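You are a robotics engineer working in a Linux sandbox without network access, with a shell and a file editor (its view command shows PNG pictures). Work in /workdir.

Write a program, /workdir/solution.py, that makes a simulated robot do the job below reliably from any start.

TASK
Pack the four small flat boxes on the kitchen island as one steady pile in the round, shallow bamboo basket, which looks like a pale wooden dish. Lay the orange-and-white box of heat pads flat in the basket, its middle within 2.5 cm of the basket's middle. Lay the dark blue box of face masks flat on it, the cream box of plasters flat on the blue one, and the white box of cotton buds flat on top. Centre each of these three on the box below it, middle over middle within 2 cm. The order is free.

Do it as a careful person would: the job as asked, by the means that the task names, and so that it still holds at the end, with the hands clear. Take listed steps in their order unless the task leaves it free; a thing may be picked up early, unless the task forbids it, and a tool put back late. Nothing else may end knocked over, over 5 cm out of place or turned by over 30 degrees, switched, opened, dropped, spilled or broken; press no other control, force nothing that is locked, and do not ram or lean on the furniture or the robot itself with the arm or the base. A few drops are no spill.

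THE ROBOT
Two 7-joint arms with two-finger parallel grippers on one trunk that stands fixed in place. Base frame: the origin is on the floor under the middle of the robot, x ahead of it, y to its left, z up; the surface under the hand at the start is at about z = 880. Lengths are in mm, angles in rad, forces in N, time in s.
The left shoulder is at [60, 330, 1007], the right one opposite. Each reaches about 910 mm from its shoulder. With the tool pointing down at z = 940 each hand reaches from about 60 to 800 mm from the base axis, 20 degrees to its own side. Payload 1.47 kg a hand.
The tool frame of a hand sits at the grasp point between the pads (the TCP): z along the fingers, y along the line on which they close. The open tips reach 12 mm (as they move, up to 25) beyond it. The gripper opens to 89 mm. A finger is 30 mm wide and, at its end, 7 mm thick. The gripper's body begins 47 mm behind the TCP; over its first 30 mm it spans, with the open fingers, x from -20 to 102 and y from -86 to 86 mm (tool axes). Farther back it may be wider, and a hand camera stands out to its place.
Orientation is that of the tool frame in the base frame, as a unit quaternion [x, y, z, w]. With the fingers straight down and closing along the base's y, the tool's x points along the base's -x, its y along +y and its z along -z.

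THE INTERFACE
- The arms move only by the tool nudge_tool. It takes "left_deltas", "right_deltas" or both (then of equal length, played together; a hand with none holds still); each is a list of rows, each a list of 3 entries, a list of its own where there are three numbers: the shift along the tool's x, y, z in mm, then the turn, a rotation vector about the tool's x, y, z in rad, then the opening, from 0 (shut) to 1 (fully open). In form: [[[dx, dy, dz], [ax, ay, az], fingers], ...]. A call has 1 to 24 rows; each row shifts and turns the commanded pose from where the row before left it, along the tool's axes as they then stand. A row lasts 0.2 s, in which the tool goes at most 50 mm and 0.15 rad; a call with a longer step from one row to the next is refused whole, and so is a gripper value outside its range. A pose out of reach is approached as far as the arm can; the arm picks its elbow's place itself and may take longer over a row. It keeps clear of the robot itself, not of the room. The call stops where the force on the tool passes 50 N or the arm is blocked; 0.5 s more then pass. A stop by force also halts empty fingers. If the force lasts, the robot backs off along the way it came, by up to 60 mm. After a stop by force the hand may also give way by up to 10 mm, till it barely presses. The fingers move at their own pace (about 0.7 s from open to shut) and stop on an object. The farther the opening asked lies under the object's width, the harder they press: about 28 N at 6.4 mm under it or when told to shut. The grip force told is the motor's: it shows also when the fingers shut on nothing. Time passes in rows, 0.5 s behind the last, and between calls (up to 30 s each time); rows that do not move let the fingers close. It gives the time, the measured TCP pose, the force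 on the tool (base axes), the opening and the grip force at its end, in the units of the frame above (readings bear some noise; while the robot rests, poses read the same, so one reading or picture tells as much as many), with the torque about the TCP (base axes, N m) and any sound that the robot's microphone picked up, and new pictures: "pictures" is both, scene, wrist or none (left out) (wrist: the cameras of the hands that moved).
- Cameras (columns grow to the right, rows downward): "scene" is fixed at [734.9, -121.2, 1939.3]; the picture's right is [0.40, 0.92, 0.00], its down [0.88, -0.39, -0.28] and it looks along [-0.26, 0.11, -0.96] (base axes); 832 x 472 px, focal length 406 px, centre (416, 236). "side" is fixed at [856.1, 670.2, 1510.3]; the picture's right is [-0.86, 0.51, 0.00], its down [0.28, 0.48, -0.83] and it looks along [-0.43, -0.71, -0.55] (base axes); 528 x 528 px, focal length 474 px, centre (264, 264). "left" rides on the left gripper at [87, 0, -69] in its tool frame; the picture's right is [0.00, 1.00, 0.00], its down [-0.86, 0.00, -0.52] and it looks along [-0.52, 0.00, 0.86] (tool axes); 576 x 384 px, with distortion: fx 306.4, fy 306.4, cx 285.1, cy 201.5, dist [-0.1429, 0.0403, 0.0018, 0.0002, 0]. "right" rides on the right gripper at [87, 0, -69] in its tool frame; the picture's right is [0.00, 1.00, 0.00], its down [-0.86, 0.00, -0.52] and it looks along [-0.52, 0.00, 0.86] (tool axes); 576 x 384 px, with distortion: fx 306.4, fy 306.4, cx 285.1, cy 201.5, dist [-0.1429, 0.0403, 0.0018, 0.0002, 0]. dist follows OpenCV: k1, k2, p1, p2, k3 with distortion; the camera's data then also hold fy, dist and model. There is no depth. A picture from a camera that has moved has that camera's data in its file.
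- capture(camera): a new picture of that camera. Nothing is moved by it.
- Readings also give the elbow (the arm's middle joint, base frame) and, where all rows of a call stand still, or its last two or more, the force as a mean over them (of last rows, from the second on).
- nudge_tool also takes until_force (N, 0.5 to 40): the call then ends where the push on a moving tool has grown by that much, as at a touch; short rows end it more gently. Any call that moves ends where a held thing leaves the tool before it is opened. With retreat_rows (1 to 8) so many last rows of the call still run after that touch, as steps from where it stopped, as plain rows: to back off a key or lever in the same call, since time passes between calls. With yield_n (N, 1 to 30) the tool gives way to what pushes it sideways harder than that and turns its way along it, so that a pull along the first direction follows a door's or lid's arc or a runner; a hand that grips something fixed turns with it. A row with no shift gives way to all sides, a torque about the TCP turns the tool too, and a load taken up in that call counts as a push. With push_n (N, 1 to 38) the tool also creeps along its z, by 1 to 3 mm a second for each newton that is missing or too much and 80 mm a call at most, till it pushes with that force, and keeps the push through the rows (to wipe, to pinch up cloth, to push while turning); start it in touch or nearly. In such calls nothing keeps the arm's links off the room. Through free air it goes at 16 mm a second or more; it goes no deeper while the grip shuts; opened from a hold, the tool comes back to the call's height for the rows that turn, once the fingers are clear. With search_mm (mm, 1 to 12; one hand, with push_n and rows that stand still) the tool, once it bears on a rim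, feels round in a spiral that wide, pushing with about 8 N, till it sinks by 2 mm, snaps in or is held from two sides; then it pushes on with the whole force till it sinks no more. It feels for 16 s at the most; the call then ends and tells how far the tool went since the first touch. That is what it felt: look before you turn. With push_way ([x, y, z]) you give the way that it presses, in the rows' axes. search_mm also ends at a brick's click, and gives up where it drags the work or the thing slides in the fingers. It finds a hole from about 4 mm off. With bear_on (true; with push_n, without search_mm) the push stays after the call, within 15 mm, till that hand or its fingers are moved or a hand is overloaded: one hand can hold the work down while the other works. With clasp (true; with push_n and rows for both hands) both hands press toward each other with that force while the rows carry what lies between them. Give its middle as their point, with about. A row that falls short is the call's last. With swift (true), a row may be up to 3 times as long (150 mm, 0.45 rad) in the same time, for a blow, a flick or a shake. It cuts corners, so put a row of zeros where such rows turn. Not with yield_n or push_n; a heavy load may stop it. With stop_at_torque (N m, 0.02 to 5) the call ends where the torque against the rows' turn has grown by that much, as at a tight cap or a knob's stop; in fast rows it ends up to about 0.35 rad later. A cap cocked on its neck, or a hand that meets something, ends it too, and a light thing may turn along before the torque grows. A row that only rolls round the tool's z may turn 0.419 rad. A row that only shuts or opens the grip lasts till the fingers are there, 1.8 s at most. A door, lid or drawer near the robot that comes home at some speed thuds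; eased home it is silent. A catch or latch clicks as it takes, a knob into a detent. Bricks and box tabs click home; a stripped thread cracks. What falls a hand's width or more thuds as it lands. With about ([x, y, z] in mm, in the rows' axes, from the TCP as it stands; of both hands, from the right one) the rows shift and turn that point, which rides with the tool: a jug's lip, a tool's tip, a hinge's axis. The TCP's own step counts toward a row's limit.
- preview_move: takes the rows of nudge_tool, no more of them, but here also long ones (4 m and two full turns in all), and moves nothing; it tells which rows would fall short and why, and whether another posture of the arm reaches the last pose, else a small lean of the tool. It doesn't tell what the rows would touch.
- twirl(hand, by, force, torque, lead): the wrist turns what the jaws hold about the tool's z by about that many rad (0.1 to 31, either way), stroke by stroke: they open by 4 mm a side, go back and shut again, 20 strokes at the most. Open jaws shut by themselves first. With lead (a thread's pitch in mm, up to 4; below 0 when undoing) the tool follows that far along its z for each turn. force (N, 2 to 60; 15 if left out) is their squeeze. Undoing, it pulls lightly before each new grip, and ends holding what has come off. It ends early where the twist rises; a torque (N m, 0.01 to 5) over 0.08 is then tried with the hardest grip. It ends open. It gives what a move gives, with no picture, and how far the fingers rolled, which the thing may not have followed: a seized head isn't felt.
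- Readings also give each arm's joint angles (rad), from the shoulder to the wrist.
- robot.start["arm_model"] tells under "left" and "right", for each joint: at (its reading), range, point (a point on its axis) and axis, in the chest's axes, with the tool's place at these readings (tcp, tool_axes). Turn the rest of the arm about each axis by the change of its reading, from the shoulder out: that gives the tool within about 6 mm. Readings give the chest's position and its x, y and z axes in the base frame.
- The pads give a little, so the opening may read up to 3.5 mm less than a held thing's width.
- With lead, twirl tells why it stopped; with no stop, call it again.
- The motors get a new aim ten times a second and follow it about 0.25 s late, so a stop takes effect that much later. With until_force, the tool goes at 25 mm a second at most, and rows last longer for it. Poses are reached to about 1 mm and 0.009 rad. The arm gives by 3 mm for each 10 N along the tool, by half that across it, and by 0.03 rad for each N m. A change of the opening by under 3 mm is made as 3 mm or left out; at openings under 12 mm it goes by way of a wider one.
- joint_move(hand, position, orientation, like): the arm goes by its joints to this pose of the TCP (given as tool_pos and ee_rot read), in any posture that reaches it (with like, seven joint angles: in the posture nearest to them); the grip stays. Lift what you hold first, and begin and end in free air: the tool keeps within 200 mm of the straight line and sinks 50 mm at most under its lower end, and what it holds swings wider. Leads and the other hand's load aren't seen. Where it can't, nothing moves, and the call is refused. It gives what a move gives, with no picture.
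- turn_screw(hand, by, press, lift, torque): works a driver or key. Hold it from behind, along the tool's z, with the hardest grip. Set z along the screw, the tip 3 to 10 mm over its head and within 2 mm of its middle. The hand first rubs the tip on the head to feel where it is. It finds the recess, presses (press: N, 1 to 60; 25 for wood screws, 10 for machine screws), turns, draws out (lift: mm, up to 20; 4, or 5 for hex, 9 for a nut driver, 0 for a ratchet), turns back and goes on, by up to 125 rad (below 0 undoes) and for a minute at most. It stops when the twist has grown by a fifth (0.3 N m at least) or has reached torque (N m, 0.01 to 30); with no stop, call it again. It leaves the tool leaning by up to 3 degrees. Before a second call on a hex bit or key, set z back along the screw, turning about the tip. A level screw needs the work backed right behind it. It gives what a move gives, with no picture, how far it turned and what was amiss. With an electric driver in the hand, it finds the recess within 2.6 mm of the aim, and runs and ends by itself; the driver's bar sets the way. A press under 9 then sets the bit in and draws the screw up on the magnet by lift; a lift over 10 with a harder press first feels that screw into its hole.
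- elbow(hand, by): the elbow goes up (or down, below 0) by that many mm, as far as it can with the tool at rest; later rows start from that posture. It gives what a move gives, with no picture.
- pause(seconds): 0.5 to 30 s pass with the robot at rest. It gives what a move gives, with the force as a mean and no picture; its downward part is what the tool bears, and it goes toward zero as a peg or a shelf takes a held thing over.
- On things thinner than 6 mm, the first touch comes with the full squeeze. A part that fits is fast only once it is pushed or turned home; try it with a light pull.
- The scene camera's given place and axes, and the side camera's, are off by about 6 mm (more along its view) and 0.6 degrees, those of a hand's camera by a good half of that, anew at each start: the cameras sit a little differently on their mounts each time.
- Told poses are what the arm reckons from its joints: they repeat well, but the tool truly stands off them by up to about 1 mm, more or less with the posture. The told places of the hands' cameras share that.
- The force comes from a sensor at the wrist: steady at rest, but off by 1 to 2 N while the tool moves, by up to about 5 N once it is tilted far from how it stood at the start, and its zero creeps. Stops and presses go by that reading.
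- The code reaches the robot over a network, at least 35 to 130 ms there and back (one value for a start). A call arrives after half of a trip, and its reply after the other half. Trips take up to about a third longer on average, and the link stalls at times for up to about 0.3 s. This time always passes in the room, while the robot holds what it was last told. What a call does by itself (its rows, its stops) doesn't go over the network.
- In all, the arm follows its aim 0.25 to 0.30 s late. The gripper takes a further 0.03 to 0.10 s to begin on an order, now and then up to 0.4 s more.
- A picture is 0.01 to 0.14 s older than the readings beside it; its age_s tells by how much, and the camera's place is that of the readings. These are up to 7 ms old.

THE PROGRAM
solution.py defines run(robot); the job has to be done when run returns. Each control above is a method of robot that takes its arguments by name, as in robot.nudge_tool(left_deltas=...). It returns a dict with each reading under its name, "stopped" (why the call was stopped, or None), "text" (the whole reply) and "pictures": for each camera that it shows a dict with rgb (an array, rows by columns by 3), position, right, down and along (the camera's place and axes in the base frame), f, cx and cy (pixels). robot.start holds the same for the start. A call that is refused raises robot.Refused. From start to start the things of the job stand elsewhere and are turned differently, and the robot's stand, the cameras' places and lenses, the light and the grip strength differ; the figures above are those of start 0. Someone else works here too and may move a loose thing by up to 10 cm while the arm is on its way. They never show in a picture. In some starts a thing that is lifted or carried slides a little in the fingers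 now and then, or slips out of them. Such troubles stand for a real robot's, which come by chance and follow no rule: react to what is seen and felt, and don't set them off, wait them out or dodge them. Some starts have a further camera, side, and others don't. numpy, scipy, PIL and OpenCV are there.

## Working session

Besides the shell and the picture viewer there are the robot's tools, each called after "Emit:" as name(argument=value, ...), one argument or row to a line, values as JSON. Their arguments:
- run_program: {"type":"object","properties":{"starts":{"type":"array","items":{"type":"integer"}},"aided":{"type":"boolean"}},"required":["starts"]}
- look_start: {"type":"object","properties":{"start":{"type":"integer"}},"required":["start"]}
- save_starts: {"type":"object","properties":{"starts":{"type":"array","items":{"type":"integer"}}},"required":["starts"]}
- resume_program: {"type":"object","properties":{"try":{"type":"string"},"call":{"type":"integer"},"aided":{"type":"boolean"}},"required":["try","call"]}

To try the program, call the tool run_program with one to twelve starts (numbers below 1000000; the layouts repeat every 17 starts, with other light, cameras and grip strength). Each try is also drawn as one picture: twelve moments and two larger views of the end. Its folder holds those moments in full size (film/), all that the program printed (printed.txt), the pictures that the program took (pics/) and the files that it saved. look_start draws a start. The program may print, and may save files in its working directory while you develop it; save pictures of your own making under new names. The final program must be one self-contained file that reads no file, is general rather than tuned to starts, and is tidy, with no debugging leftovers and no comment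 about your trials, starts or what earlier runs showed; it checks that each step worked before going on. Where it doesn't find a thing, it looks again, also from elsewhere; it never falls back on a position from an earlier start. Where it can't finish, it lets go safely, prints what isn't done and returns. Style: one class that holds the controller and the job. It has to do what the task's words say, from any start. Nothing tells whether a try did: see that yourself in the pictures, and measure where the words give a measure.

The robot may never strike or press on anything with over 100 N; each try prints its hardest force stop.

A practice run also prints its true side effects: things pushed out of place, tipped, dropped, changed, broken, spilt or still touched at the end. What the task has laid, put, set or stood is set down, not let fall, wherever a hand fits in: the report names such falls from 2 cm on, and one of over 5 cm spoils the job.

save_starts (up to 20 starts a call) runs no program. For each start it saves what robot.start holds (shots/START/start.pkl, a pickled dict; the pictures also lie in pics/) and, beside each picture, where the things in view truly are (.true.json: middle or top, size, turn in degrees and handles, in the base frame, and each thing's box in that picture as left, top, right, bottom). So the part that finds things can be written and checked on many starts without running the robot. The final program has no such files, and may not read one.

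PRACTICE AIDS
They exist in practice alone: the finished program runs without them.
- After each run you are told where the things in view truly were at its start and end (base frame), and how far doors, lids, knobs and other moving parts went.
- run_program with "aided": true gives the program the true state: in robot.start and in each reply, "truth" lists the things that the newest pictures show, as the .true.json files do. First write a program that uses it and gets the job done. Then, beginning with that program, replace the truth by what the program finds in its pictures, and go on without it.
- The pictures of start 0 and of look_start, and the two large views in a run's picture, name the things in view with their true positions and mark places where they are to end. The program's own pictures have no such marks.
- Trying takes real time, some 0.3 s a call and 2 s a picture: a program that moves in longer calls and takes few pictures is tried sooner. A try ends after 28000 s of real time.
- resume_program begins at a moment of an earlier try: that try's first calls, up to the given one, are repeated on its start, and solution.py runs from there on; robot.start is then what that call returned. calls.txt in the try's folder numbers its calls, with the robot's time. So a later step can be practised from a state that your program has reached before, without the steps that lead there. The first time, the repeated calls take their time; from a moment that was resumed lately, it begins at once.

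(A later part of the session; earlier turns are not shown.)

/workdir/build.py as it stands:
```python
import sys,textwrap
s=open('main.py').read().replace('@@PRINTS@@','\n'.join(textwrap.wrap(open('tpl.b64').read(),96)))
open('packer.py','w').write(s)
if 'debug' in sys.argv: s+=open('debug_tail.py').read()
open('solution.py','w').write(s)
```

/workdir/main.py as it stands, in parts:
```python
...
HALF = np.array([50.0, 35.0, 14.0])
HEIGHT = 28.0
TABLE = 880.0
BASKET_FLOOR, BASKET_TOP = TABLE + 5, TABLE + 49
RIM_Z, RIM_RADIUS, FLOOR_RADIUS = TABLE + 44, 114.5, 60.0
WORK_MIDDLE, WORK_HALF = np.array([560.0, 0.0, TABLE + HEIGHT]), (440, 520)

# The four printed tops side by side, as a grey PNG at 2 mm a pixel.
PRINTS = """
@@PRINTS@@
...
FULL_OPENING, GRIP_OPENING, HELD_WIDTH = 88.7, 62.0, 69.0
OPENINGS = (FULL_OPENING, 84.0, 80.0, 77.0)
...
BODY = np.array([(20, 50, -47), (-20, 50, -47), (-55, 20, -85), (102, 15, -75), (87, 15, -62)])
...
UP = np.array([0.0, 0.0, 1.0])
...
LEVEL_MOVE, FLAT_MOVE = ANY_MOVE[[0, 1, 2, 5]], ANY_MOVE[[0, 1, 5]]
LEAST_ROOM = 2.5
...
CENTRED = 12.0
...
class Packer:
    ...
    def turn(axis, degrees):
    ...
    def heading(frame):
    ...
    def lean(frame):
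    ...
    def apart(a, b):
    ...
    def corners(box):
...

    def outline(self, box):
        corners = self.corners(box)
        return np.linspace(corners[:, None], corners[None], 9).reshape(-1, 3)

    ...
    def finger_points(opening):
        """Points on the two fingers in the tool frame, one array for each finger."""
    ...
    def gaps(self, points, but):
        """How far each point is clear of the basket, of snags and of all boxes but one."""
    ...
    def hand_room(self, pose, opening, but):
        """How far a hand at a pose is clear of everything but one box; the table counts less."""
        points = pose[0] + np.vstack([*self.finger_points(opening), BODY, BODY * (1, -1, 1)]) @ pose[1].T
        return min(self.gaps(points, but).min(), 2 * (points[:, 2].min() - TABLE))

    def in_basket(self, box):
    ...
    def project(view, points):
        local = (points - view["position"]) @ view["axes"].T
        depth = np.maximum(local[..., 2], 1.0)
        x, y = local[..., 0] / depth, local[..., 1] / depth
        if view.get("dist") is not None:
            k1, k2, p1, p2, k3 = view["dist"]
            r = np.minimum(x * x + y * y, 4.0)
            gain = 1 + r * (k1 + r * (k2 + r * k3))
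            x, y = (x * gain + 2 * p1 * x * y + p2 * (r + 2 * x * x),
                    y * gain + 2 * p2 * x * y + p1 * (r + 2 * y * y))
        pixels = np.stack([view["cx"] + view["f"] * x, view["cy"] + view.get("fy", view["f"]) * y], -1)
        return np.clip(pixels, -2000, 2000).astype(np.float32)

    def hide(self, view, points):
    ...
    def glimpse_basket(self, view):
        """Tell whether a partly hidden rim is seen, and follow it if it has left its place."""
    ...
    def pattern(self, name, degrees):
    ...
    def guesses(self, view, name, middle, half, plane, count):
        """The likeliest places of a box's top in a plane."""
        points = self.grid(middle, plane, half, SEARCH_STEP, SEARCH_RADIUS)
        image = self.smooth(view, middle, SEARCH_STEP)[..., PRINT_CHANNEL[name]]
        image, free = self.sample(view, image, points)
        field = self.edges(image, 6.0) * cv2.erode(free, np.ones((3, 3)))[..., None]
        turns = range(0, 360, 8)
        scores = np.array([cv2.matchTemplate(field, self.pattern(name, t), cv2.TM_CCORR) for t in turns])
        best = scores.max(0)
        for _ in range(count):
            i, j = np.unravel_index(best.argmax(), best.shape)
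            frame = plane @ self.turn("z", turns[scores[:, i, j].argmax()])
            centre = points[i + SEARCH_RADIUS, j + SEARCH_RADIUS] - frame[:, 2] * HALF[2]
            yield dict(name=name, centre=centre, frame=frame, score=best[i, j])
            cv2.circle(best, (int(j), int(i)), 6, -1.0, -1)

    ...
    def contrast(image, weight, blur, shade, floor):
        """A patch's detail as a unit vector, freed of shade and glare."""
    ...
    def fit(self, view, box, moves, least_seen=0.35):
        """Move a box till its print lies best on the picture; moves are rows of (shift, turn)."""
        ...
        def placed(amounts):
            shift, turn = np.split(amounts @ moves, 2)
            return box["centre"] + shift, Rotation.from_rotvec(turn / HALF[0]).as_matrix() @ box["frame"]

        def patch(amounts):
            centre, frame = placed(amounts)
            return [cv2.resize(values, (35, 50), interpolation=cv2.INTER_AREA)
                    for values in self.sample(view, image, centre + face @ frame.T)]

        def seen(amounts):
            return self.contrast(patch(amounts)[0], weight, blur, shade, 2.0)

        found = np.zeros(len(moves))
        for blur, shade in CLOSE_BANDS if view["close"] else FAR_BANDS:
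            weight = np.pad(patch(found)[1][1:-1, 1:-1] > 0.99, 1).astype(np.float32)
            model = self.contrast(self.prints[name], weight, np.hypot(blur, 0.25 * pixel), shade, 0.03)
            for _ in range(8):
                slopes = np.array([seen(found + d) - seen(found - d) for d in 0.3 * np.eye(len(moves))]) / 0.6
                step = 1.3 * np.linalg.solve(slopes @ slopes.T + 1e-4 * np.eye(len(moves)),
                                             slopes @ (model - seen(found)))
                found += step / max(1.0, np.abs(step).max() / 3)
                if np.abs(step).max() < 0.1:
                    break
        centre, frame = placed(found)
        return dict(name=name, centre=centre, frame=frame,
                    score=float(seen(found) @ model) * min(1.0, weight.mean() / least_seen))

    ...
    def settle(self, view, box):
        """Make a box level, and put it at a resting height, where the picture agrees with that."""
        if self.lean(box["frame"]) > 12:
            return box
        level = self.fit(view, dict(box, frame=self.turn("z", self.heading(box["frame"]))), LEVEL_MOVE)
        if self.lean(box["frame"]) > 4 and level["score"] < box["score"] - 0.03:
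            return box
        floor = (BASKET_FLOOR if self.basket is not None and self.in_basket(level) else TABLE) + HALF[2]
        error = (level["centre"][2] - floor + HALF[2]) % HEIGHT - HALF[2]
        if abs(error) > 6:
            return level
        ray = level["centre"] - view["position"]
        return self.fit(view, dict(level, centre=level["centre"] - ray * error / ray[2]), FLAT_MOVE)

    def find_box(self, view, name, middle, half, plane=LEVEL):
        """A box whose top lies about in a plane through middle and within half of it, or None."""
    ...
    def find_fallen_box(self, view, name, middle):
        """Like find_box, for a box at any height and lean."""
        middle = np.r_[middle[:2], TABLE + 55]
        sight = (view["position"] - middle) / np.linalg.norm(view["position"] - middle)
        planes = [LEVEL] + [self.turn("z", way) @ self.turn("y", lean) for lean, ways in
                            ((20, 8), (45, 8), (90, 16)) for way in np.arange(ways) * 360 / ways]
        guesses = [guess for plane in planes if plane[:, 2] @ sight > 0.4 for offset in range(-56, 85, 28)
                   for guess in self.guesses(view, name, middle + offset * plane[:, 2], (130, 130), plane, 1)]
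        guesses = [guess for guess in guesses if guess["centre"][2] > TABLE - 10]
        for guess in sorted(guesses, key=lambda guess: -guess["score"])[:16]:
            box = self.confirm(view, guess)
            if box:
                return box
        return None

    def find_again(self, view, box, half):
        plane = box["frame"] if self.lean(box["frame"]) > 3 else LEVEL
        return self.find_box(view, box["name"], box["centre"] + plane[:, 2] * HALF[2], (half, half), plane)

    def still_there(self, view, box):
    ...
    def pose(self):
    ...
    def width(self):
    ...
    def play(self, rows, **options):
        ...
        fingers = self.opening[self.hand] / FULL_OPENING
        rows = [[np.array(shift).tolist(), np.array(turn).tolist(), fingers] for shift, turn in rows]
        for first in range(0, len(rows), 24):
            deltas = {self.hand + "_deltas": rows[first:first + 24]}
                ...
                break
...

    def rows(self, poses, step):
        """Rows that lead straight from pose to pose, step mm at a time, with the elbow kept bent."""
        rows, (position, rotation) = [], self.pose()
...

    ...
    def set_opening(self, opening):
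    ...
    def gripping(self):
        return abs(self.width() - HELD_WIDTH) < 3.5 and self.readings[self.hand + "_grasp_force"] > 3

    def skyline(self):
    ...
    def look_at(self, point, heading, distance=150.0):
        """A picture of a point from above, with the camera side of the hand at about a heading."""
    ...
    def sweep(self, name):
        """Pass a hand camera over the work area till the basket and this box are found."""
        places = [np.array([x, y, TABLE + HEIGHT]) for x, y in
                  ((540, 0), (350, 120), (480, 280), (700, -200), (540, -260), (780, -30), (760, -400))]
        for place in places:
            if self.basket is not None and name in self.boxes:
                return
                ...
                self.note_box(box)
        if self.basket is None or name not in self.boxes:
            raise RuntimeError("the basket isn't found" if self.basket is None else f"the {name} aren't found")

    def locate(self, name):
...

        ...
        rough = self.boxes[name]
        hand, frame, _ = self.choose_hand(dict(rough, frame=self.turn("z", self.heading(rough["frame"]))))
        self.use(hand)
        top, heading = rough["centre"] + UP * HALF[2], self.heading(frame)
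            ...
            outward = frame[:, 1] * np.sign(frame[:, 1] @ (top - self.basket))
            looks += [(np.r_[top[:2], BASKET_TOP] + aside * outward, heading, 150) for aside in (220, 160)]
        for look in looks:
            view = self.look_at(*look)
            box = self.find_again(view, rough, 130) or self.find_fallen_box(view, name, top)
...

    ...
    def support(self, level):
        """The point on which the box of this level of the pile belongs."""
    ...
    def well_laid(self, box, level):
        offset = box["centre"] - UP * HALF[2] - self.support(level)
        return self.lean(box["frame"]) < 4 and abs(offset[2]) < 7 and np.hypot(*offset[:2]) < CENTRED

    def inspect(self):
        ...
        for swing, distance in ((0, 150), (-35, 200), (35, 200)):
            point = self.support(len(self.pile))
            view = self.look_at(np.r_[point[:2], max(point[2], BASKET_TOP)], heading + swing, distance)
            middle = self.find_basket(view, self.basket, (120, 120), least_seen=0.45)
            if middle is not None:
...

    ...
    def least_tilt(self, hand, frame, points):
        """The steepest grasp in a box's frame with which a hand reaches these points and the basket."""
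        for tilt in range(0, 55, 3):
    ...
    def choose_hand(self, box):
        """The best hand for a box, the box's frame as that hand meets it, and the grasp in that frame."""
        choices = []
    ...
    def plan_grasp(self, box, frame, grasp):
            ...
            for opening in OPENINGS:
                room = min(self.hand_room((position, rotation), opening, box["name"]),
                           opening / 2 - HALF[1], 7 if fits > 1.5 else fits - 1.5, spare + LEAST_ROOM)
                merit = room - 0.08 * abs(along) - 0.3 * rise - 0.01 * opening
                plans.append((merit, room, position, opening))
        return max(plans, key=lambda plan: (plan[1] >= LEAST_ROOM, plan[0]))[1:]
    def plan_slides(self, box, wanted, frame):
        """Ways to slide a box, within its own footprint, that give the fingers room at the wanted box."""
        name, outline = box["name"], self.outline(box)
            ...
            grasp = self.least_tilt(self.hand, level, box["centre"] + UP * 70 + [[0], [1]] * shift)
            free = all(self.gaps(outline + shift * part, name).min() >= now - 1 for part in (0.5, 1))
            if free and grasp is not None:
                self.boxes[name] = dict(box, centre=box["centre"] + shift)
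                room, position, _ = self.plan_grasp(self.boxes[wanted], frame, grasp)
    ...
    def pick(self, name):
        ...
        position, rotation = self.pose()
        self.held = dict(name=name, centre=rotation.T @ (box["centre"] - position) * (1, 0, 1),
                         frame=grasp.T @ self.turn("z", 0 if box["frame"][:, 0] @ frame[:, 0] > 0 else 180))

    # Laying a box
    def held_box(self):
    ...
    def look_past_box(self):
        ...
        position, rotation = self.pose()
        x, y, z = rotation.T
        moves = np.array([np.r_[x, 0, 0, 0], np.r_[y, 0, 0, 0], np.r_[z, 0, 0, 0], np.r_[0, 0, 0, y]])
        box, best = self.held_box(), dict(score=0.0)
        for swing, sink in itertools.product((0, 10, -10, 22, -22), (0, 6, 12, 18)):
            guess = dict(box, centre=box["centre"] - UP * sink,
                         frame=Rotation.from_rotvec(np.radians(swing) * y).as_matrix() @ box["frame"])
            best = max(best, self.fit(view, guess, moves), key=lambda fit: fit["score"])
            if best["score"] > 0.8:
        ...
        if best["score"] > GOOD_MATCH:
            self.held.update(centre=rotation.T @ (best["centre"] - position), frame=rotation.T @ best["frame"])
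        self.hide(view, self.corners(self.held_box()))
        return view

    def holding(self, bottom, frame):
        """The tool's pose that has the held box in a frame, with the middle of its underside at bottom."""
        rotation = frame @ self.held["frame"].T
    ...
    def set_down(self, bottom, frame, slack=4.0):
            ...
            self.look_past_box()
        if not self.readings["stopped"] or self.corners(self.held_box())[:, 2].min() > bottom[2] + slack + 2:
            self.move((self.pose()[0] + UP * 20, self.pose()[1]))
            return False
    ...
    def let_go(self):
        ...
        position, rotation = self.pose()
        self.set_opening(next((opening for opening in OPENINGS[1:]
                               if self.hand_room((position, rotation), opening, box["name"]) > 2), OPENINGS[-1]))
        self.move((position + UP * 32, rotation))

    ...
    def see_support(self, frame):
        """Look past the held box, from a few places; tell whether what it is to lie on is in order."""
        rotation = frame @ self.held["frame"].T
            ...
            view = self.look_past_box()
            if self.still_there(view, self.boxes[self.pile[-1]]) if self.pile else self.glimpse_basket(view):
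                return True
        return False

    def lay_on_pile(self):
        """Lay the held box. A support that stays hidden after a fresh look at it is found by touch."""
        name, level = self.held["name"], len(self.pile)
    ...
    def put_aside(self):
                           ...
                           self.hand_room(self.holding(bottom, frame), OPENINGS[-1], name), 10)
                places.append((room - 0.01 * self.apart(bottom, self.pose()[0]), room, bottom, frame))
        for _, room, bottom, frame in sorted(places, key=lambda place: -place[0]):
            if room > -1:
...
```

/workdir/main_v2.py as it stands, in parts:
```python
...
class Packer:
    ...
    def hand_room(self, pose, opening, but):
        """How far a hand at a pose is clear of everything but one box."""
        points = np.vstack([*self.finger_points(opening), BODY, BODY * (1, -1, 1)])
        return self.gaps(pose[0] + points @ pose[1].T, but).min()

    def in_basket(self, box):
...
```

```bash
cd /workdir && python3 - <<'E'
s=open('main.py').read()
def r(a,b):
    global s
    assert s.count(a)==1,(s.count(a),a)
    s=s.replace(a,b)
r('''        points = pose[0] + np.vstack([*self.finger_points(opening), BODY, BODY * (1, -1, 1)]) @ pose[1].T
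''','''        points = np.vstack([*self.finger_points(opening), BODY, BODY * (1, -1, 1)])
        points = pose[0] + points @ pose[1].T
''')
r('''        pixels = np.stack([view["cx"] + view["f"] * x, view["cy"] + view.get("fy", view["f"]) * y], -1)
        return np.clip(pixels, -2000, 2000).astype(np.float32)
''','''        pixels = [view["cx"] + view["f"] * x, view["cy"] + view.get("fy", view["f"]) * y]
        return np.clip(np.stack(pixels, -1), -2000, 2000).astype(np.float32)
''')
r('''        scores = np.array([cv2.matchTemplate(field, self.pattern(name, t), cv2.TM_CCORR) for t in turns])
''','''        scores = np.array([cv2.matchTemplate(field, self.pattern(name, degrees), cv2.TM_CCORR)
                           for degrees in turns])
''')
r('''            return box["centre"] + shift, Rotation.from_rotvec(turn / HALF[0]).as_matrix() @ box["frame"]
''','''            turn = Rotation.from_rotvec(turn / HALF[0]).as_matrix()
            return box["centre"] + shift, turn @ box["frame"]
''')
r('''        found = np.zeros(len(moves))
''','''        found, each = np.zeros(len(moves)), np.eye(len(moves))
''')
r('''            model = self.contrast(self.prints[name], weight, np.hypot(blur, 0.25 * pixel), shade, 0.03)
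''','''            softness = np.hypot(blur, 0.25 * pixel)
            model = self.contrast(self.prints[name], weight, softness, shade, 0.03)
''')
r('''for d in 0.3 * np.eye(len(moves))]) / 0.6''','''for d in 0.3 * each]) / 0.6''')
r('''1e-4 * np.eye(len(moves)),''','''1e-4 * each,''')
r('''        level = self.fit(view, dict(box, frame=self.turn("z", self.heading(box["frame"]))), LEVEL_MOVE)
''','''        level = self.fit(view, self.levelled(box), LEVEL_MOVE)
''')
r('''        hand, frame, _ = self.choose_hand(dict(rough, frame=self.turn("z", self.heading(rough["frame"]))))
''','''        hand, frame, _ = self.choose_hand(self.levelled(rough))
''')
r('''    def outline(self, box):
''','''    def levelled(self, box):
        return dict(box, frame=self.turn("z", self.heading(box["frame"])))

    def outline(self, box):
''')
r('''        floor = (BASKET_FLOOR if self.basket is not None and self.in_basket(level) else TABLE) + HALF[2]
        error = (level["centre"][2] - floor + HALF[2]) % HEIGHT - HALF[2]
''','''        floor = BASKET_FLOOR if self.basket is not None and self.in_basket(level) else TABLE
        error = (level["centre"][2] - floor) % HEIGHT - HALF[2]
''')
r('''        guesses = [guess for plane in planes if plane[:, 2] @ sight > 0.4 for offset in range(-56, 85, 28)
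                   for guess in self.guesses(view, name, middle + offset * plane[:, 2], (130, 130), plane, 1)]
        guesses = [guess for guess in guesses if guess["centre"][2] > TABLE - 10]
''','''        cuts = [(middle + offset * plane[:, 2], plane) for plane in planes
                if plane[:, 2] @ sight > 0.4 for offset in range(-56, 85, 28)]
        guesses = [guess for point, plane in cuts
                   for guess in self.guesses(view, name, point, (130, 130), plane, 1)
                   if guess["centre"][2] > TABLE - 10]
''')
r('''        return self.find_box(view, box["name"], box["centre"] + plane[:, 2] * HALF[2], (half, half), plane)
''','''        top = box["centre"] + plane[:, 2] * HALF[2]
        return self.find_box(view, box["name"], top, (half, half), plane)
''')
r('''        rows = [[np.array(shift).tolist(), np.array(turn).tolist(), fingers] for shift, turn in rows]
''','''        rows = [[shift.tolist(), turn.tolist(), fingers] for shift, turn in rows]
''')
r('''Rows that lead straight from pose to pose, step mm at a time, with the elbow kept bent.''','''Rows that lead straight from pose to pose, step mm at a time, with the elbow bent.''')
r('''        return abs(self.width() - HELD_WIDTH) < 3.5 and self.readings[self.hand + "_grasp_force"] > 3
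''','''        force = self.readings[self.hand + "_grasp_force"]
        return abs(self.width() - HELD_WIDTH) < 3.5 and force > 3
''')
r('''        places = [np.array([x, y, TABLE + HEIGHT]) for x, y in
                  ((540, 0), (350, 120), (480, 280), (700, -200), (540, -260), (780, -30), (760, -400))]
        for place in places:
''','''        for place in (np.r_[point, TABLE + HEIGHT] for point in SEARCH_VIEWS):
''')
r('''WORK_MIDDLE, WORK_HALF = np.array([560.0, 0.0, TABLE + HEIGHT]), (440, 520)
''','''WORK_MIDDLE, WORK_HALF = np.array([560.0, 0.0, TABLE + HEIGHT]), (440, 520)
# Points at which a hand camera is aimed, so that its pictures cover the work area.
SEARCH_VIEWS = ((540, 0), (350, 120), (480, 280), (700, -200), (540, -260), (780, -30), (760, -400))
''')
r('''        if self.basket is None or name not in self.boxes:
            raise RuntimeError("the basket isn't found" if self.basket is None else f"the {name} aren't found")
''','''        if self.basket is None:
            raise RuntimeError("the basket isn't found")
        if name not in self.boxes:
            raise RuntimeError(f"the {name} aren't found")
''')
r('''            looks += [(np.r_[top[:2], BASKET_TOP] + aside * outward, heading, 150) for aside in (220, 160)]
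''','''            looks += [(np.r_[top[:2], BASKET_TOP] + aside * outward, heading, 150)
                      for aside in (220, 160)]
''')
r('''        return self.lean(box["frame"]) < 4 and abs(offset[2]) < 7 and np.hypot(*offset[:2]) < CENTRED
''','''        flat = self.lean(box["frame"]) < 4 and abs(offset[2]) < 7
        return flat and np.hypot(*offset[:2]) < CENTRED
''')
r('''            point = self.support(len(self.pile))
            view = self.look_at(np.r_[point[:2], max(point[2], BASKET_TOP)], heading + swing, distance)
''','''            x, y, z = self.support(len(self.pile))
            view = self.look_at(np.array([x, y, max(z, BASKET_TOP)]), heading + swing, distance)
''')
r('''The steepest grasp in a box's frame with which a hand reaches these points and the basket.''','''The steepest grasp in a box's frame that lets a hand reach the points and the basket.''')
r('''The best hand for a box, the box's frame as that hand meets it, and the grasp in that frame.''','''The best hand for a box, the box's frame as that hand meets it, and the grasp in it.''')
r('''                room = min(self.hand_room((position, rotation), opening, box["name"]),
                           opening / 2 - HALF[1], 7 if fits > 1.5 else fits - 1.5, spare + LEAST_ROOM)
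''','''                room = min(self.hand_room((position, rotation), opening, box["name"]),
                           opening / 2 - HALF[1], 7 if fits > 1.5 else fits - 1.5,
                           spare + LEAST_ROOM)
''')
r('''Ways to slide a box, within its own footprint, that give the fingers room at the wanted box.''','''Ways to slide a box, within its own footprint, and the room they give the wanted box.''')
r('''            free = all(self.gaps(outline + shift * part, name).min() >= now - 1 for part in (0.5, 1))
            if free and grasp is not None:
''','''            gap = min(self.gaps(outline + shift * part, name).min() for part in (0.5, 1))
            if gap >= now - 1 and grasp is not None:
''')
r('''        self.held = dict(name=name, centre=rotation.T @ (box["centre"] - position) * (1, 0, 1),
                         frame=grasp.T @ self.turn("z", 0 if box["frame"][:, 0] @ frame[:, 0] > 0 else 180))
''','''        flip = self.turn("z", 0 if box["frame"][:, 0] @ frame[:, 0] > 0 else 180)
        self.held = dict(name=name, centre=rotation.T @ (box["centre"] - position) * (1, 0, 1),
                         frame=grasp.T @ flip)
''')
r('''        x, y, z = rotation.T
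        moves = np.array([np.r_[x, 0, 0, 0], np.r_[y, 0, 0, 0], np.r_[z, 0, 0, 0], np.r_[0, 0, 0, y]])
''','''        pivot = rotation[:, 1]
        moves = np.array([np.r_[axis, 0, 0, 0] for axis in rotation.T] + [np.r_[0, 0, 0, pivot]])
''')
r('''            guess = dict(box, centre=box["centre"] - UP * sink,
                         frame=Rotation.from_rotvec(np.radians(swing) * y).as_matrix() @ box["frame"])
''','''            swung = Rotation.from_rotvec(np.radians(swing) * pivot).as_matrix()
            guess = dict(box, centre=box["centre"] - UP * sink, frame=swung @ box["frame"])
''')
r('''            self.held.update(centre=rotation.T @ (best["centre"] - position), frame=rotation.T @ best["frame"])
''','''            self.held.update(centre=rotation.T @ (best["centre"] - position),
                             frame=rotation.T @ best["frame"])
''')
r('''The tool's pose that has the held box in a frame, with the middle of its underside at bottom.''','''The tool's pose that has the held box in a frame, its underside's middle at bottom.''')
r('''        if not self.readings["stopped"] or self.corners(self.held_box())[:, 2].min() > bottom[2] + slack + 2:
''','''        lowest = self.corners(self.held_box())[:, 2].min()
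        if not self.readings["stopped"] or lowest > bottom[2] + slack + 2:
''')
r('''        self.set_opening(next((opening for opening in OPENINGS[1:]
                               if self.hand_room((position, rotation), opening, box["name"]) > 2), OPENINGS[-1]))
''','''        free = [opening for opening in OPENINGS[1:]
                if self.hand_room((position, rotation), opening, box["name"]) > 2]
        self.set_opening(max(free, default=OPENINGS[-1]))
''')
r('''Look past the held box, from a few places; tell whether what it is to lie on is in order.''','''Look past the held box from a few places; tell whether its support is in order.''')
r('''            if self.still_there(view, self.boxes[self.pile[-1]]) if self.pile else self.glimpse_basket(view):
                return True
''','''            below = self.boxes[self.pile[-1]] if self.pile else None
            if self.still_there(view, below) if below else self.glimpse_basket(view):
                return True
''')
r('''Lay the held box. A support that stays hidden after a fresh look at it is found by touch.''','''Lay the held box. A support that is hidden even after a fresh look is found by touch.''')
r('''                places.append((room - 0.01 * self.apart(bottom, self.pose()[0]), room, bottom, frame))
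''','''                merit = room - 0.01 * self.apart(bottom, self.pose()[0])
                places.append((merit, room, bottom, frame))
''')
open('main.py','w').write(s)
E
python3 build.py && awk 'length($0)>100 {print NR": "$0}' solution.py; grep -n "self.play(" main.py; python3 t_edge3.py; cat offline.py | head -30
```

```text
496:            stopped = self.play(self.rows(path, 25 if self.held else 40) + [np.zeros((2, 3))])
523:            stopped = self.play(self.rows([goal], step), until_force=3.0)
531:        self.play([np.zeros((2, 3))])
794:                self.play(rows, push_n=3.5, push_way=(rotation.T @ -UP).tolist())
796:        self.play(self.rows([(self.pose()[0] + UP * 30, rotation)], 15))
026_start2 3 (array([406.,  96., 915.]), 0.76, np.float64(89.90150016237013)) 10.482763767242432
026_start2 4 (array([406.,  96., 913.]), 0.67, np.float64(89.61777419151048)) 11.027354001998901
025_start8 3 (array([407., 107., 913.]), 0.88, np.float64(89.19449526693815)) 9.53431224822998
021_start8 8 (array([411.,  89., 912.]), 0.87, np.float64(46.25423896786409)) 8.904299259185791
import pickle, numpy as np, importlib
import packer
from packer import *
class Fake:
    Refused=ValueError
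    def __init__(s,start): s.start=start; s.reply=None
    def capture(s,camera): return s.reply
def replay(run):
    """yields (i, P, view, held, level) for each picture of a run"""
    start,log=pickle.load(open(run+'/shots.pkl','rb'))
    R=Fake(start); P=Packer(R)
    for i,(k,r,rd,held,p) in enumerate(log):
        cam=list(r['pictures'])[0]; R.reply=r; P.readings=rd; P.held=held and dict(held)
        if cam in HANDS:
            P.hand=cam
            view=P.look_past_box() if held else P.look()
        else: view=P.capture(cam)
        yield i,P,view,held,p
def fmt(x):
    if x is None: return 'None'
    return f"<{x['name']} {np.round(x['centre'],1).tolist()} h{Packer.heading(x['frame']):.0f} l{Packer.lean(x['frame']):.1f} s{x.get('score',0):.2f}>"
```

```bash
cd /workdir && md5sum solution.py && cp solution.py final_candidate.py && tail -50 solution.py
```

```text
95c549e77316a56be16c72daec01f426  solution.py
        self.recover()

    def recover(self):
        """Get the hand empty and clear, and find out how things stand."""
        if self.held:
            self.survey()
            if not self.put_aside():
                return
        elif self.hand:
            self.set_opening(max(self.opening[self.hand], 80))
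        self.park()
        self.survey()
        if self.basket is not None and not any(
                self.in_basket(box) for name, box in self.boxes.items() if name not in self.pile):
            self.inspect()

    def let_go_safely(self):
        if self.held and not self.put_aside():
            position, rotation = self.pose()
            self.feel((np.r_[position[:2], TABLE + 10], rotation), 4, 0)
            self.let_go()
        self.park()

    def run(self):
        failures = (RuntimeError, self.robot.Refused)
        setbacks = 0
        for attempt in range(ATTEMPTS):
            try:
                if not attempt:
                    self.begin()
                elif setbacks:
                    self.recover()
                if self.step():
                    print("Done: the four boxes are piled in the basket.")
                    return
                setbacks = 0
            except failures as failure:
                print(f"Setback: {failure}.")
                setbacks += 1
                if setbacks == SETBACKS_IN_A_ROW:
                    break
        try:
            self.let_go_safely()
        except failures as failure:
            print(f"The hand isn't clear: {failure}.")
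        print("Not done:", ", ".join(ORDER[len(self.pile):]) or "the last check of the pile")


def run(robot):
    Packer(robot).run()
```

Emit:
run_program(
  starts=[102,103,104,105,106,107,108,109,110,111,112,113],
)

```text
start 102: the program ran to its end; ended at 145 s after 87 calls; force stops 0; side effects: none; picture: runs/031_start102/film.png
truly, at the start (base frame, mm): heat pads box middle [426.0, 231.0, 894.0], turned 135.0 degrees; fruit basket top [587.0, -7.0, 885.0], turned 135.0 degrees; face masks box middle [315.0, 124.0, 894.0], turned 135.0 degrees; plasters box middle [745.0, -121.0, 894.0], turned 135.0 degrees; cotton buds box middle [754.0, -346.0, 894.0], turned 135.0 degrees; mandarin peel middle [565.0, 255.0, 884.0], turned 135.0 degrees; bamboo basket middle [587.0, -7.0, 904.0], turned 135.0 degrees; carrot top middle [619.0, 202.0, 894.0], turned 175.0 degrees; cabbage core middle [671.0, 149.0, 896.0], turned -145.0 degrees; utensil top drawer middle [481.0, 0.0, 748.0], slid to 0.0 (shut 0.0, open 276.0)
truly, at the end (base frame, mm): heat pads box middle [588.0, -5.0, 899.0], turned 136.0 degrees; fruit basket top [587.0, -7.0, 885.0], turned 135.0 degrees; face masks box middle [588.0, -3.0, 927.0], turned 136.0 degrees; plasters box middle [590.0, -1.0, 955.0], turned 136.0 degrees; cotton buds box middle [592.0, 0.0, 983.0], turned 136.0 degrees; mandarin peel middle [565.0, 255.0, 884.0], turned 135.0 degrees
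truly, parts that move: utensil top drawer slides from 0 (shut) to 276 (open) mm: 0 at the start, 0 to 0 on the way, 0 at the end; seasoning top drawer slides from 0 (shut) to 276 (open) mm: 0 at the start, 0 to 0 on the way, 0 at the end
Done: the four boxes are piled in the basket.

start 103: the program ran to its end; ended at 144 s after 85 calls; force stops 0; side effects: none; picture: runs/031_start103/film.png
truly, at the start (base frame, mm): heat pads box middle [284.0, 123.0, 894.0], turned 135.0 degrees; fruit basket top [489.0, -32.0, 885.0], turned -137.0 degrees; face masks box middle [405.0, 163.0, 894.0], turned 135.0 degrees; plasters box middle [748.0, -158.0, 894.0], turned 135.0 degrees; cotton buds box middle [702.0, -299.0, 894.0], turned 135.0 degrees; bamboo basket middle [489.0, -32.0, 904.0], turned -137.0 degrees; mandarin peel middle [530.0, 290.0, 884.0], turned 135.0 degrees; carrot top middle [583.0, 237.0, 894.0], turned 175.0 degrees; cabbage core middle [635.0, 185.0, 896.0], turned -145.0 degrees
truly, at the end (base frame, mm): heat pads box middle [491.0, -29.0, 899.0], turned 135.0 degrees; fruit basket top [489.0, -32.0, 885.0], turned -137.0 degrees; face masks box middle [493.0, -28.0, 927.0], turned 135.0 degrees; plasters box middle [494.0, -27.0, 955.0], turned 134.0 degrees; cotton buds box middle [495.0, -24.0, 983.0], turned 134.0 degrees; mandarin peel middle [530.0, 290.0, 884.0], turned 135.0 degrees; carrot top middle [583.0, 237.0, 894.0], turned 175.0 degrees; sesame pot middle [672.0, 481.0, 908.0], turned 135.0 degrees
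truly, parts that move: utensil top drawer slides from 0 (shut) to 276 (open) mm: 0 at the start, 0 to 0 on the way, 0 at the end; utensil second drawer slides from 0 (shut) to 276 (open) mm: 0 at the start, 0 to 0 on the way, 0 at the end; seasoning top drawer slides from 0 (shut) to 276 (open) mm: 0 at the start, 0 to 0 on the way, 0 at the end; vacuum pump slides from 0 (shut) to 34 (open) mm: -0 at the start, -0 to -0 on the way, -0 at the end; vacuum keeper lid turns from 0 (shut) to 100 (open) degrees: -0 at the start, -0 to -0 on the way, -0 at the end
Done: the four boxes are piled in the basket.

start 104: the program ran to its end; ended at 136 s after 84 calls; force stops 0; side effects: none; picture: runs/031_start104/film.png
truly, at the start (base frame, mm): heat pads box middle [290.0, 115.0, 894.0], turned 135.0 degrees; fruit basket top [552.0, 28.0, 885.0], turned 135.0 degrees; face masks box middle [421.0, 185.0, 894.0], turned 135.0 degrees; plasters box middle [772.0, -276.0, 894.0], turned 135.0 degrees; cotton buds box middle [701.0, -86.0, 894.0], turned 135.0 degrees; bamboo basket middle [552.0, 28.0, 904.0], turned 135.0 degrees; mandarin peel middle [530.0, 290.0, 884.0], turned 135.0 degrees; carrot top middle [583.0, 237.0, 894.0], turned 175.0 degrees; cabbage core middle [635.0, 185.0, 896.0], turned -145.0 degrees; utensil top drawer middle [446.0, 35.0, 748.0], slid to 0.0 (shut 0.0, open 276.0); wooden pestle middle [707.0, 184.0, 891.0], turned 143.0 degrees
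truly, at the end (base frame, mm): heat pads box middle [551.0, 31.0, 899.0], turned 135.0 degrees; fruit basket top [552.0, 28.0, 885.0], turned 135.0 degrees; face masks box middle [552.0, 31.0, 927.0], turned 135.0 degrees; plasters box middle [556.0, 32.0, 955.0], turned 135.0 degrees; cotton buds box middle [558.0, 33.0, 983.0], turned 135.0 degrees; mandarin peel middle [530.0, 290.0, 884.0], turned 135.0 degrees; carrot top middle [583.0, 237.0, 894.0], turned 175.0 degrees; sesame pot middle [672.0, 481.0, 908.0], turned 135.0 degrees
truly, parts that move: utensil top drawer slides from 0 (shut) to 276 (open) mm: 0 at the start, 0 to 0 on the way, 0 at the end; vacuum keeper lid turns from 0 (shut) to 100 (open) degrees: -0 at the start, -0 to -0 on the way, -0 at the end; vacuum pump slides from 0 (shut) to 34 (open) mm: -0 at the start, -0 to -0 on the way, -0 at the end
Done: the four boxes are piled in the basket.

start 105: the program ran to its end; ended at 140 s after 88 calls; force stops 0; side effects: none; picture: runs/031_start105/film.png
truly, at the start (base frame, mm): heat pads box middle [311.0, 119.0, 894.0], turned 135.0 degrees; fruit basket top [523.0, -6.0, 885.0], turned 133.0 degrees; face masks box middle [469.0, 190.0, 894.0], turned 135.0 degrees; plasters box middle [698.0, -315.0, 894.0], turned 135.0 degrees; cotton buds box middle [651.0, -222.0, 894.0], turned 135.0 degrees; bamboo basket middle [523.0, -6.0, 904.0], turned 133.0 degrees; mandarin peel middle [530.0, 290.0, 884.0], turned 135.0 degrees; carrot top middle [583.0, 237.0, 894.0], turned 175.0 degrees; cabbage core middle [635.0, 185.0, 896.0], turned -145.0 degrees; utensil top drawer middle [446.0, 35.0, 748.0], slid to 0.0 (shut 0.0, open 276.0); wooden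 pestle middle [707.0, 184.0, 891.0], turned 143.0 degrees
truly, at the end (base frame, mm): heat pads box middle [524.0, -5.0, 899.0], turned 135.0 degrees; fruit basket top [523.0, -6.0, 885.0], turned 133.0 degrees; face masks box middle [524.0, -4.0, 927.0], turned 135.0 degrees; plasters box middle [525.0, 0.0, 955.0], turned 135.0 degrees; cotton buds box middle [526.0, 1.0, 983.0], turned 135.0 degrees; mandarin peel middle [530.0, 290.0, 884.0], turned 135.0 degrees; carrot top middle [583.0, 237.0, 894.0], turned 175.0 degrees; sesame pot middle [672.0, 481.0, 908.0], turned 135.0 degrees
truly, parts that move: utensil top drawer slides from 0 (shut) to 276 (open) mm: 0 at the start, 0 to 0 on the way, 0 at the end; seasoning top drawer slides from 0 (shut) to 276 (open) mm: 0 at the start, 0 to 0 on the way, 0 at the end; vacuum keeper lid turns from 0 (shut) to 100 (open) degrees: -0 at the start, -0 to -0 on the way, -0 at the end
Done: the four boxes are piled in the basket.

start 106: the program ran to its end; ended at 142 s after 83 calls; force stops 0; side effects: none; picture: runs/031_start106/film.png
truly, at the start (base frame, mm): heat pads box middle [341.0, 79.0, 894.0], turned 135.0 degrees; fruit basket top [538.0, -101.0, 885.0], turned -66.0 degrees; face masks box middle [441.0, 151.0, 894.0], turned 135.0 degrees; plasters box middle [793.0, -157.0, 894.0], turned 135.0 degrees; cotton buds box middle [677.0, -331.0, 894.0], turned 135.0 degrees; bamboo basket middle [538.0, -101.0, 904.0], turned -66.0 degrees; mandarin peel middle [565.0, 255.0, 884.0], turned 135.0 degrees; carrot top middle [619.0, 202.0, 894.0], turned 175.0 degrees; cabbage core middle [671.0, 149.0, 896.0], turned -145.0 degrees; utensil top drawer middle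 [481.0, 0.0, 748.0], slid to 0.0 (shut 0.0, open 276.0)
truly, at the end (base frame, mm): heat pads box middle [541.0, -100.0, 899.0], turned 135.0 degrees; fruit basket top [538.0, -101.0, 885.0], turned -66.0 degrees; face masks box middle [544.0, -98.0, 927.0], turned 135.0 degrees; plasters box middle [547.0, -96.0, 955.0], turned 135.0 degrees; cotton buds box middle [548.0, -95.0, 983.0], turned 135.0 degrees; mandarin peel middle [565.0, 255.0, 884.0], turned 135.0 degrees
truly, parts that move: utensil top drawer slides from 0 (shut) to 276 (open) mm: 0 at the start, 0 to 0 on the way, 0 at the end; seasoning top drawer slides from 0 (shut) to 276 (open) mm: 0 at the start, 0 to 0 on the way, 0 at the end
Done: the four boxes are piled in the basket.

start 107: the program ran to its end; ended at 135 s after 83 calls; force stops 0; side effects: none; picture: runs/031_start107/film.png
truly, at the start (base frame, mm): heat pads box middle [275.0, 138.0, 894.0], turned 135.0 degrees; fruit basket top [546.0, 41.0, 885.0], turned 40.0 degrees; face masks box middle [349.0, 81.0, 894.0], turned 135.0 degrees; plasters box middle [770.0, -90.0, 894.0], turned 135.0 degrees; cotton buds box middle [693.0, -185.0, 894.0], turned 135.0 degrees; bamboo basket middle [546.0, 41.0, 904.0], turned 40.0 degrees; mandarin peel middle [565.0, 325.0, 884.0], turned 135.0 degrees; carrot top middle [619.0, 272.0, 894.0], turned 175.0 degrees; cabbage core middle [671.0, 220.0, 896.0], turned -145.0 degrees; utensil top drawer middle [481.0, 71.0, 748.0], slid to 0.0 (shut 0.0, open 276.0)
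truly, at the end (base frame, mm): heat pads box middle [547.0, 42.0, 899.0], turned 135.0 degrees; fruit basket top [546.0, 41.0, 885.0], turned 41.0 degrees; face masks box middle [549.0, 43.0, 927.0], turned 135.0 degrees; plasters box middle [550.0, 43.0, 955.0], turned 133.0 degrees; cotton buds box middle [551.0, 44.0, 983.0], turned 134.0 degrees; mandarin peel middle [565.0, 325.0, 884.0], turned 135.0 degrees; carrot top middle [619.0, 272.0, 894.0], turned 175.0 degrees
truly, parts that move: utensil top drawer slides from 0 (shut) to 276 (open) mm: 0 at the start, 0 to 0 on the way, 0 at the end
Done: the four boxes are piled in the basket.

start 108: the program ran to its end; ended at 132 s after 84 calls; force stops 0; side effects: none; picture: runs/031_start108/film.png
truly, at the start (base frame, mm): heat pads box middle [339.0, 153.0, 894.0], turned 135.0 degrees; fruit basket top [540.0, -53.0, 885.0], turned -135.0 degrees; face masks box middle [485.0, 199.0, 894.0], turned 135.0 degrees; plasters box middle [755.0, -236.0, 894.0], turned 135.0 degrees; cotton buds box middle [595.0, -245.0, 894.0], turned 135.0 degrees; mandarin peel middle [565.0, 255.0, 884.0], turned 135.0 degrees; bamboo basket middle [540.0, -53.0, 904.0], turned -135.0 degrees; carrot top middle [619.0, 202.0, 894.0], turned 175.0 degrees; cabbage core middle [671.0, 149.0, 896.0], turned -145.0 degrees; utensil top drawer middle [481.0, 0.0, 748.0], slid to 0.0 (shut 0.0, open 276.0)
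truly, at the end (base frame, mm): heat pads box middle [540.0, -51.0, 899.0], turned 135.0 degrees; fruit basket top [540.0, -53.0, 885.0], turned -135.0 degrees; face masks box middle [541.0, -51.0, 927.0], turned 135.0 degrees; plasters box middle [544.0, -52.0, 955.0], turned 135.0 degrees; cotton buds box middle [545.0, -50.0, 983.0], turned 135.0 degrees; mandarin peel middle [565.0, 255.0, 884.0], turned 135.0 degrees
truly, parts that move: utensil top drawer slides from 0 (shut) to 276 (open) mm: 0 at the start, 0 to 0 on the way, 0 at the end
Done: the four boxes are piled in the basket.

start 109: the program ran to its end; ended at 133 s after 83 calls; force stops 0; side effects: none; picture: runs/031_start109/film.png
truly, at the start (base frame, mm): heat pads box middle [334.0, 71.0, 894.0], turned 135.0 degrees; fruit basket top [534.0, -74.0, 885.0], turned 140.0 degrees; face masks box middle [400.0, 165.0, 894.0], turned 135.0 degrees; plasters box middle [637.0, -233.0, 894.0], turned 135.0 degrees; cotton buds box middle [723.0, -281.0, 894.0], turned 135.0 degrees; bamboo basket middle [534.0, -74.0, 904.0], turned 140.0 degrees; mandarin peel middle [565.0, 255.0, 884.0], turned 135.0 degrees; carrot top middle [619.0, 202.0, 894.0], turned 175.0 degrees; cabbage core middle [671.0, 149.0, 896.0], turned -145.0 degrees; utensil top drawer middle [481.0, 0.0, 748.0], slid to 0.0 (shut 0.0, open 276.0); wooden pestle middle [742.0, 148.0, 891.0], turned 143.0 degrees
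truly, at the end (base frame, mm): heat pads box middle [535.0, -72.0, 899.0], turned 135.0 degrees; fruit basket top [534.0, -74.0, 885.0], turned 140.0 degrees; face masks box middle [536.0, -70.0, 927.0], turned 135.0 degrees; plasters box middle [539.0, -67.0, 955.0], turned 135.0 degrees; cotton buds box middle [540.0, -65.0, 983.0], turned 135.0 degrees; mandarin peel middle [565.0, 255.0, 884.0], turned 135.0 degrees
truly, parts that move: utensil top drawer slides from 0 (shut) to 276 (open) mm: 0 at the start, 0 to 0 on the way, 0 at the end; utensil second drawer slides from 0 (shut) to 276 (open) mm: 0 at the start, 0 to 0 on the way, 0 at the end; seasoning top drawer slides from 0 (shut) to 276 (open) mm: 0 at the start, 0 to 0 on the way, 0 at the end; seasoning middle drawer slides from 0 (shut) to 276 (open) mm: 0 at the start, 0 to 0 on the way, 0 at the end
Done: the four boxes are piled in the basket.

start 110: the program ran to its end; ended at 140 s after 90 calls; force stops 0; side effects: none; picture: runs/031_start110/film.png
truly, at the start (base frame, mm): heat pads box middle [376.0, 98.0, 894.0], turned 135.0 degrees; fruit basket top [552.0, 28.0, 885.0], turned 135.0 degrees; face masks box middle [421.0, 212.0, 894.0], turned 135.0 degrees; plasters box middle [640.0, -261.0, 894.0], turned 135.0 degrees; cotton buds box middle [789.0, -274.0, 894.0], turned 135.0 degrees; bamboo basket middle [552.0, 28.0, 904.0], turned 135.0 degrees; mandarin peel middle [530.0, 290.0, 884.0], turned 135.0 degrees; carrot top middle [583.0, 237.0, 894.0], turned 175.0 degrees; cabbage core middle [635.0, 185.0, 896.0], turned -145.0 degrees; utensil top drawer middle [446.0, 35.0, 748.0], slid to 0.0 (shut 0.0, open 276.0); wooden pestle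 middle [707.0, 184.0, 891.0], turned 143.0 degrees
truly, at the end (base frame, mm): heat pads box middle [552.0, 33.0, 899.0], turned 133.0 degrees; fruit basket top [552.0, 28.0, 885.0], turned 135.0 degrees; face masks box middle [553.0, 34.0, 927.0], turned 133.0 degrees; plasters box middle [554.0, 37.0, 955.0], turned 133.0 degrees; cotton buds box middle [555.0, 40.0, 983.0], turned 134.0 degrees; mandarin peel middle [530.0, 290.0, 884.0], turned 135.0 degrees; carrot top middle [583.0, 237.0, 894.0], turned 175.0 degrees; sesame pot middle [672.0, 481.0, 908.0], turned 135.0 degrees
truly, parts that move: utensil top drawer slides from 0 (shut) to 276 (open) mm: 0 at the start, 0 to 0 on the way, 0 at the end; seasoning top drawer slides from 0 (shut) to 276 (open) mm: 0 at the start, 0 to 0 on the way, 0 at the end; vacuum keeper lid turns from 0 (shut) to 100 (open) degrees: -0 at the start, -0 to -0 on the way, -0 at the end
Done: the four boxes are piled in the basket.

start 111: the program ran to its end; ended at 135 s after 84 calls; force stops 0; side effects: none; picture: runs/031_start111/film.png
truly, at the start (base frame, mm): heat pads box middle [409.0, 132.0, 894.0], turned 135.0 degrees; fruit basket top [557.0, -47.0, 885.0], turned -149.0 degrees; face masks box middle [457.0, 259.0, 894.0], turned 135.0 degrees; plasters box middle [686.0, -249.0, 894.0], turned 135.0 degrees; cotton buds box middle [785.0, -280.0, 894.0], turned 135.0 degrees; bamboo basket middle [557.0, -47.0, 904.0], turned -149.0 degrees; mandarin peel middle [565.0, 255.0, 884.0], turned 135.0 degrees; carrot top middle [619.0, 202.0, 894.0], turned 175.0 degrees; cabbage core middle [671.0, 149.0, 896.0], turned -145.0 degrees; utensil top drawer middle [481.0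, 0.0, 748.0], slid to 0.0 (shut 0.0, open 276.0)
truly, at the end (base frame, mm): heat pads box middle [559.0, -45.0, 899.0], turned 135.0 degrees; fruit basket top [557.0, -47.0, 885.0], turned -149.0 degrees; face masks box middle [561.0, -43.0, 927.0], turned 135.0 degrees; plasters box middle [562.0, -42.0, 955.0], turned 135.0 degrees; cotton buds box middle [563.0, -41.0, 983.0], turned 135.0 degrees; mandarin peel middle [565.0, 255.0, 884.0], turned 135.0 degrees
truly, parts that move: utensil top drawer slides from 0 (shut) to 276 (open) mm: 0 at the start, 0 to 0 on the way, 0 at the end; utensil second drawer slides from 0 (shut) to 276 (open) mm: 0 at the start, 0 to 0 on the way, 0 at the end
Done: the four boxes are piled in the basket.

start 112: the program ran to its end; ended at 162 s after 97 calls; force stops 0; side effects: none; picture: runs/031_start112/film.png
truly, at the start (base frame, mm): heat pads box middle [426.0, 206.0, 894.0], turned 135.0 degrees; fruit basket top [587.0, 6.0, 885.0], turned -141.0 degrees; face masks box middle [463.0, 342.0, 894.0], turned 135.0 degrees; plasters box middle [717.0, -242.0, 894.0], turned 135.0 degrees; cotton buds box middle [700.0, -141.0, 894.0], turned 135.0 degrees; bamboo basket middle [587.0, 6.0, 904.0], turned -141.0 degrees; mandarin peel middle [565.0, 325.0, 884.0], turned 135.0 degrees; carrot top middle [619.0, 272.0, 894.0], turned 175.0 degrees; utensil top drawer middle [481.0, 71.0, 748.0], slid to 0.0 (shut 0.0, open 276.0); cabbage core middle [671.0, 220.0, 896.0], turned -145.0 degrees
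truly, at the end (base frame, mm): heat pads box middle [588.0, 8.0, 899.0], turned 135.0 degrees; fruit basket top [587.0, 6.0, 885.0], turned -140.0 degrees; face masks box middle [590.0, 10.0, 927.0], turned 135.0 degrees; plasters box middle [589.0, 11.0, 955.0], turned 135.0 degrees; cotton buds box middle [591.0, 13.0, 983.0], turned 134.0 degrees; mandarin peel middle [565.0, 325.0, 884.0], turned 135.0 degrees; carrot top middle [619.0, 272.0, 894.0], turned 175.0 degrees
truly, parts that move: utensil top drawer slides from 0 (shut) to 276 (open) mm: 0 at the start, 0 to 0 on the way, 0 at the end
Setback: the plasters slipped out of the fingers.
Done: the four boxes are piled in the basket.

start 113: the program ran to its end; ended at 146 s after 90 calls; force stops 0; side effects: none; picture: runs/031_start113/film.png
truly, at the start (base frame, mm): heat pads box middle [265.0, 151.0, 894.0], turned 135.0 degrees; fruit basket top [569.0, 40.0, 885.0], turned -44.0 degrees; face masks box middle [412.0, 155.0, 894.0], turned 135.0 degrees; plasters box middle [694.0, -67.0, 894.0], turned 135.0 degrees; cotton buds box middle [815.0, -249.0, 894.0], turned 135.0 degrees; bamboo basket middle [569.0, 40.0, 904.0], turned -44.0 degrees; mandarin peel middle [565.0, 325.0, 884.0], turned 135.0 degrees; carrot top middle [619.0, 272.0, 894.0], turned 175.0 degrees; cabbage core middle [671.0, 220.0, 896.0], turned -145.0 degrees
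truly, at the end (base frame, mm): heat pads box middle [571.0, 44.0, 899.0], turned 135.0 degrees; fruit basket top [569.0, 40.0, 885.0], turned -44.0 degrees; face masks box middle [574.0, 46.0, 927.0], turned 135.0 degrees; plasters box middle [574.0, 47.0, 955.0], turned 135.0 degrees; cotton buds box middle [575.0, 47.0, 983.0], turned 135.0 degrees; mandarin peel middle [565.0, 325.0, 884.0], turned 135.0 degrees; carrot top middle [619.0, 272.0, 894.0], turned 175.0 degrees
truly, parts that move: utensil top drawer slides from 0 (shut) to 276 (open) mm: 0 at the start, 0 to 0 on the way, 0 at the end; utensil second drawer slides from 0 (shut) to 276 (open) mm: 0 at the start, 0 to 0 on the way, 0 at the end; seasoning top drawer slides from 0 (shut) to 276 (open) mm: 0 at the start, 0 to 0 on the way, 0 at the end; vacuum keeper lid turns from 0 (shut) to 100 (open) degrees: -0 at the start, -0 to -0 on the way, -0 at the end
Done: the four boxes are piled in the basket.
```

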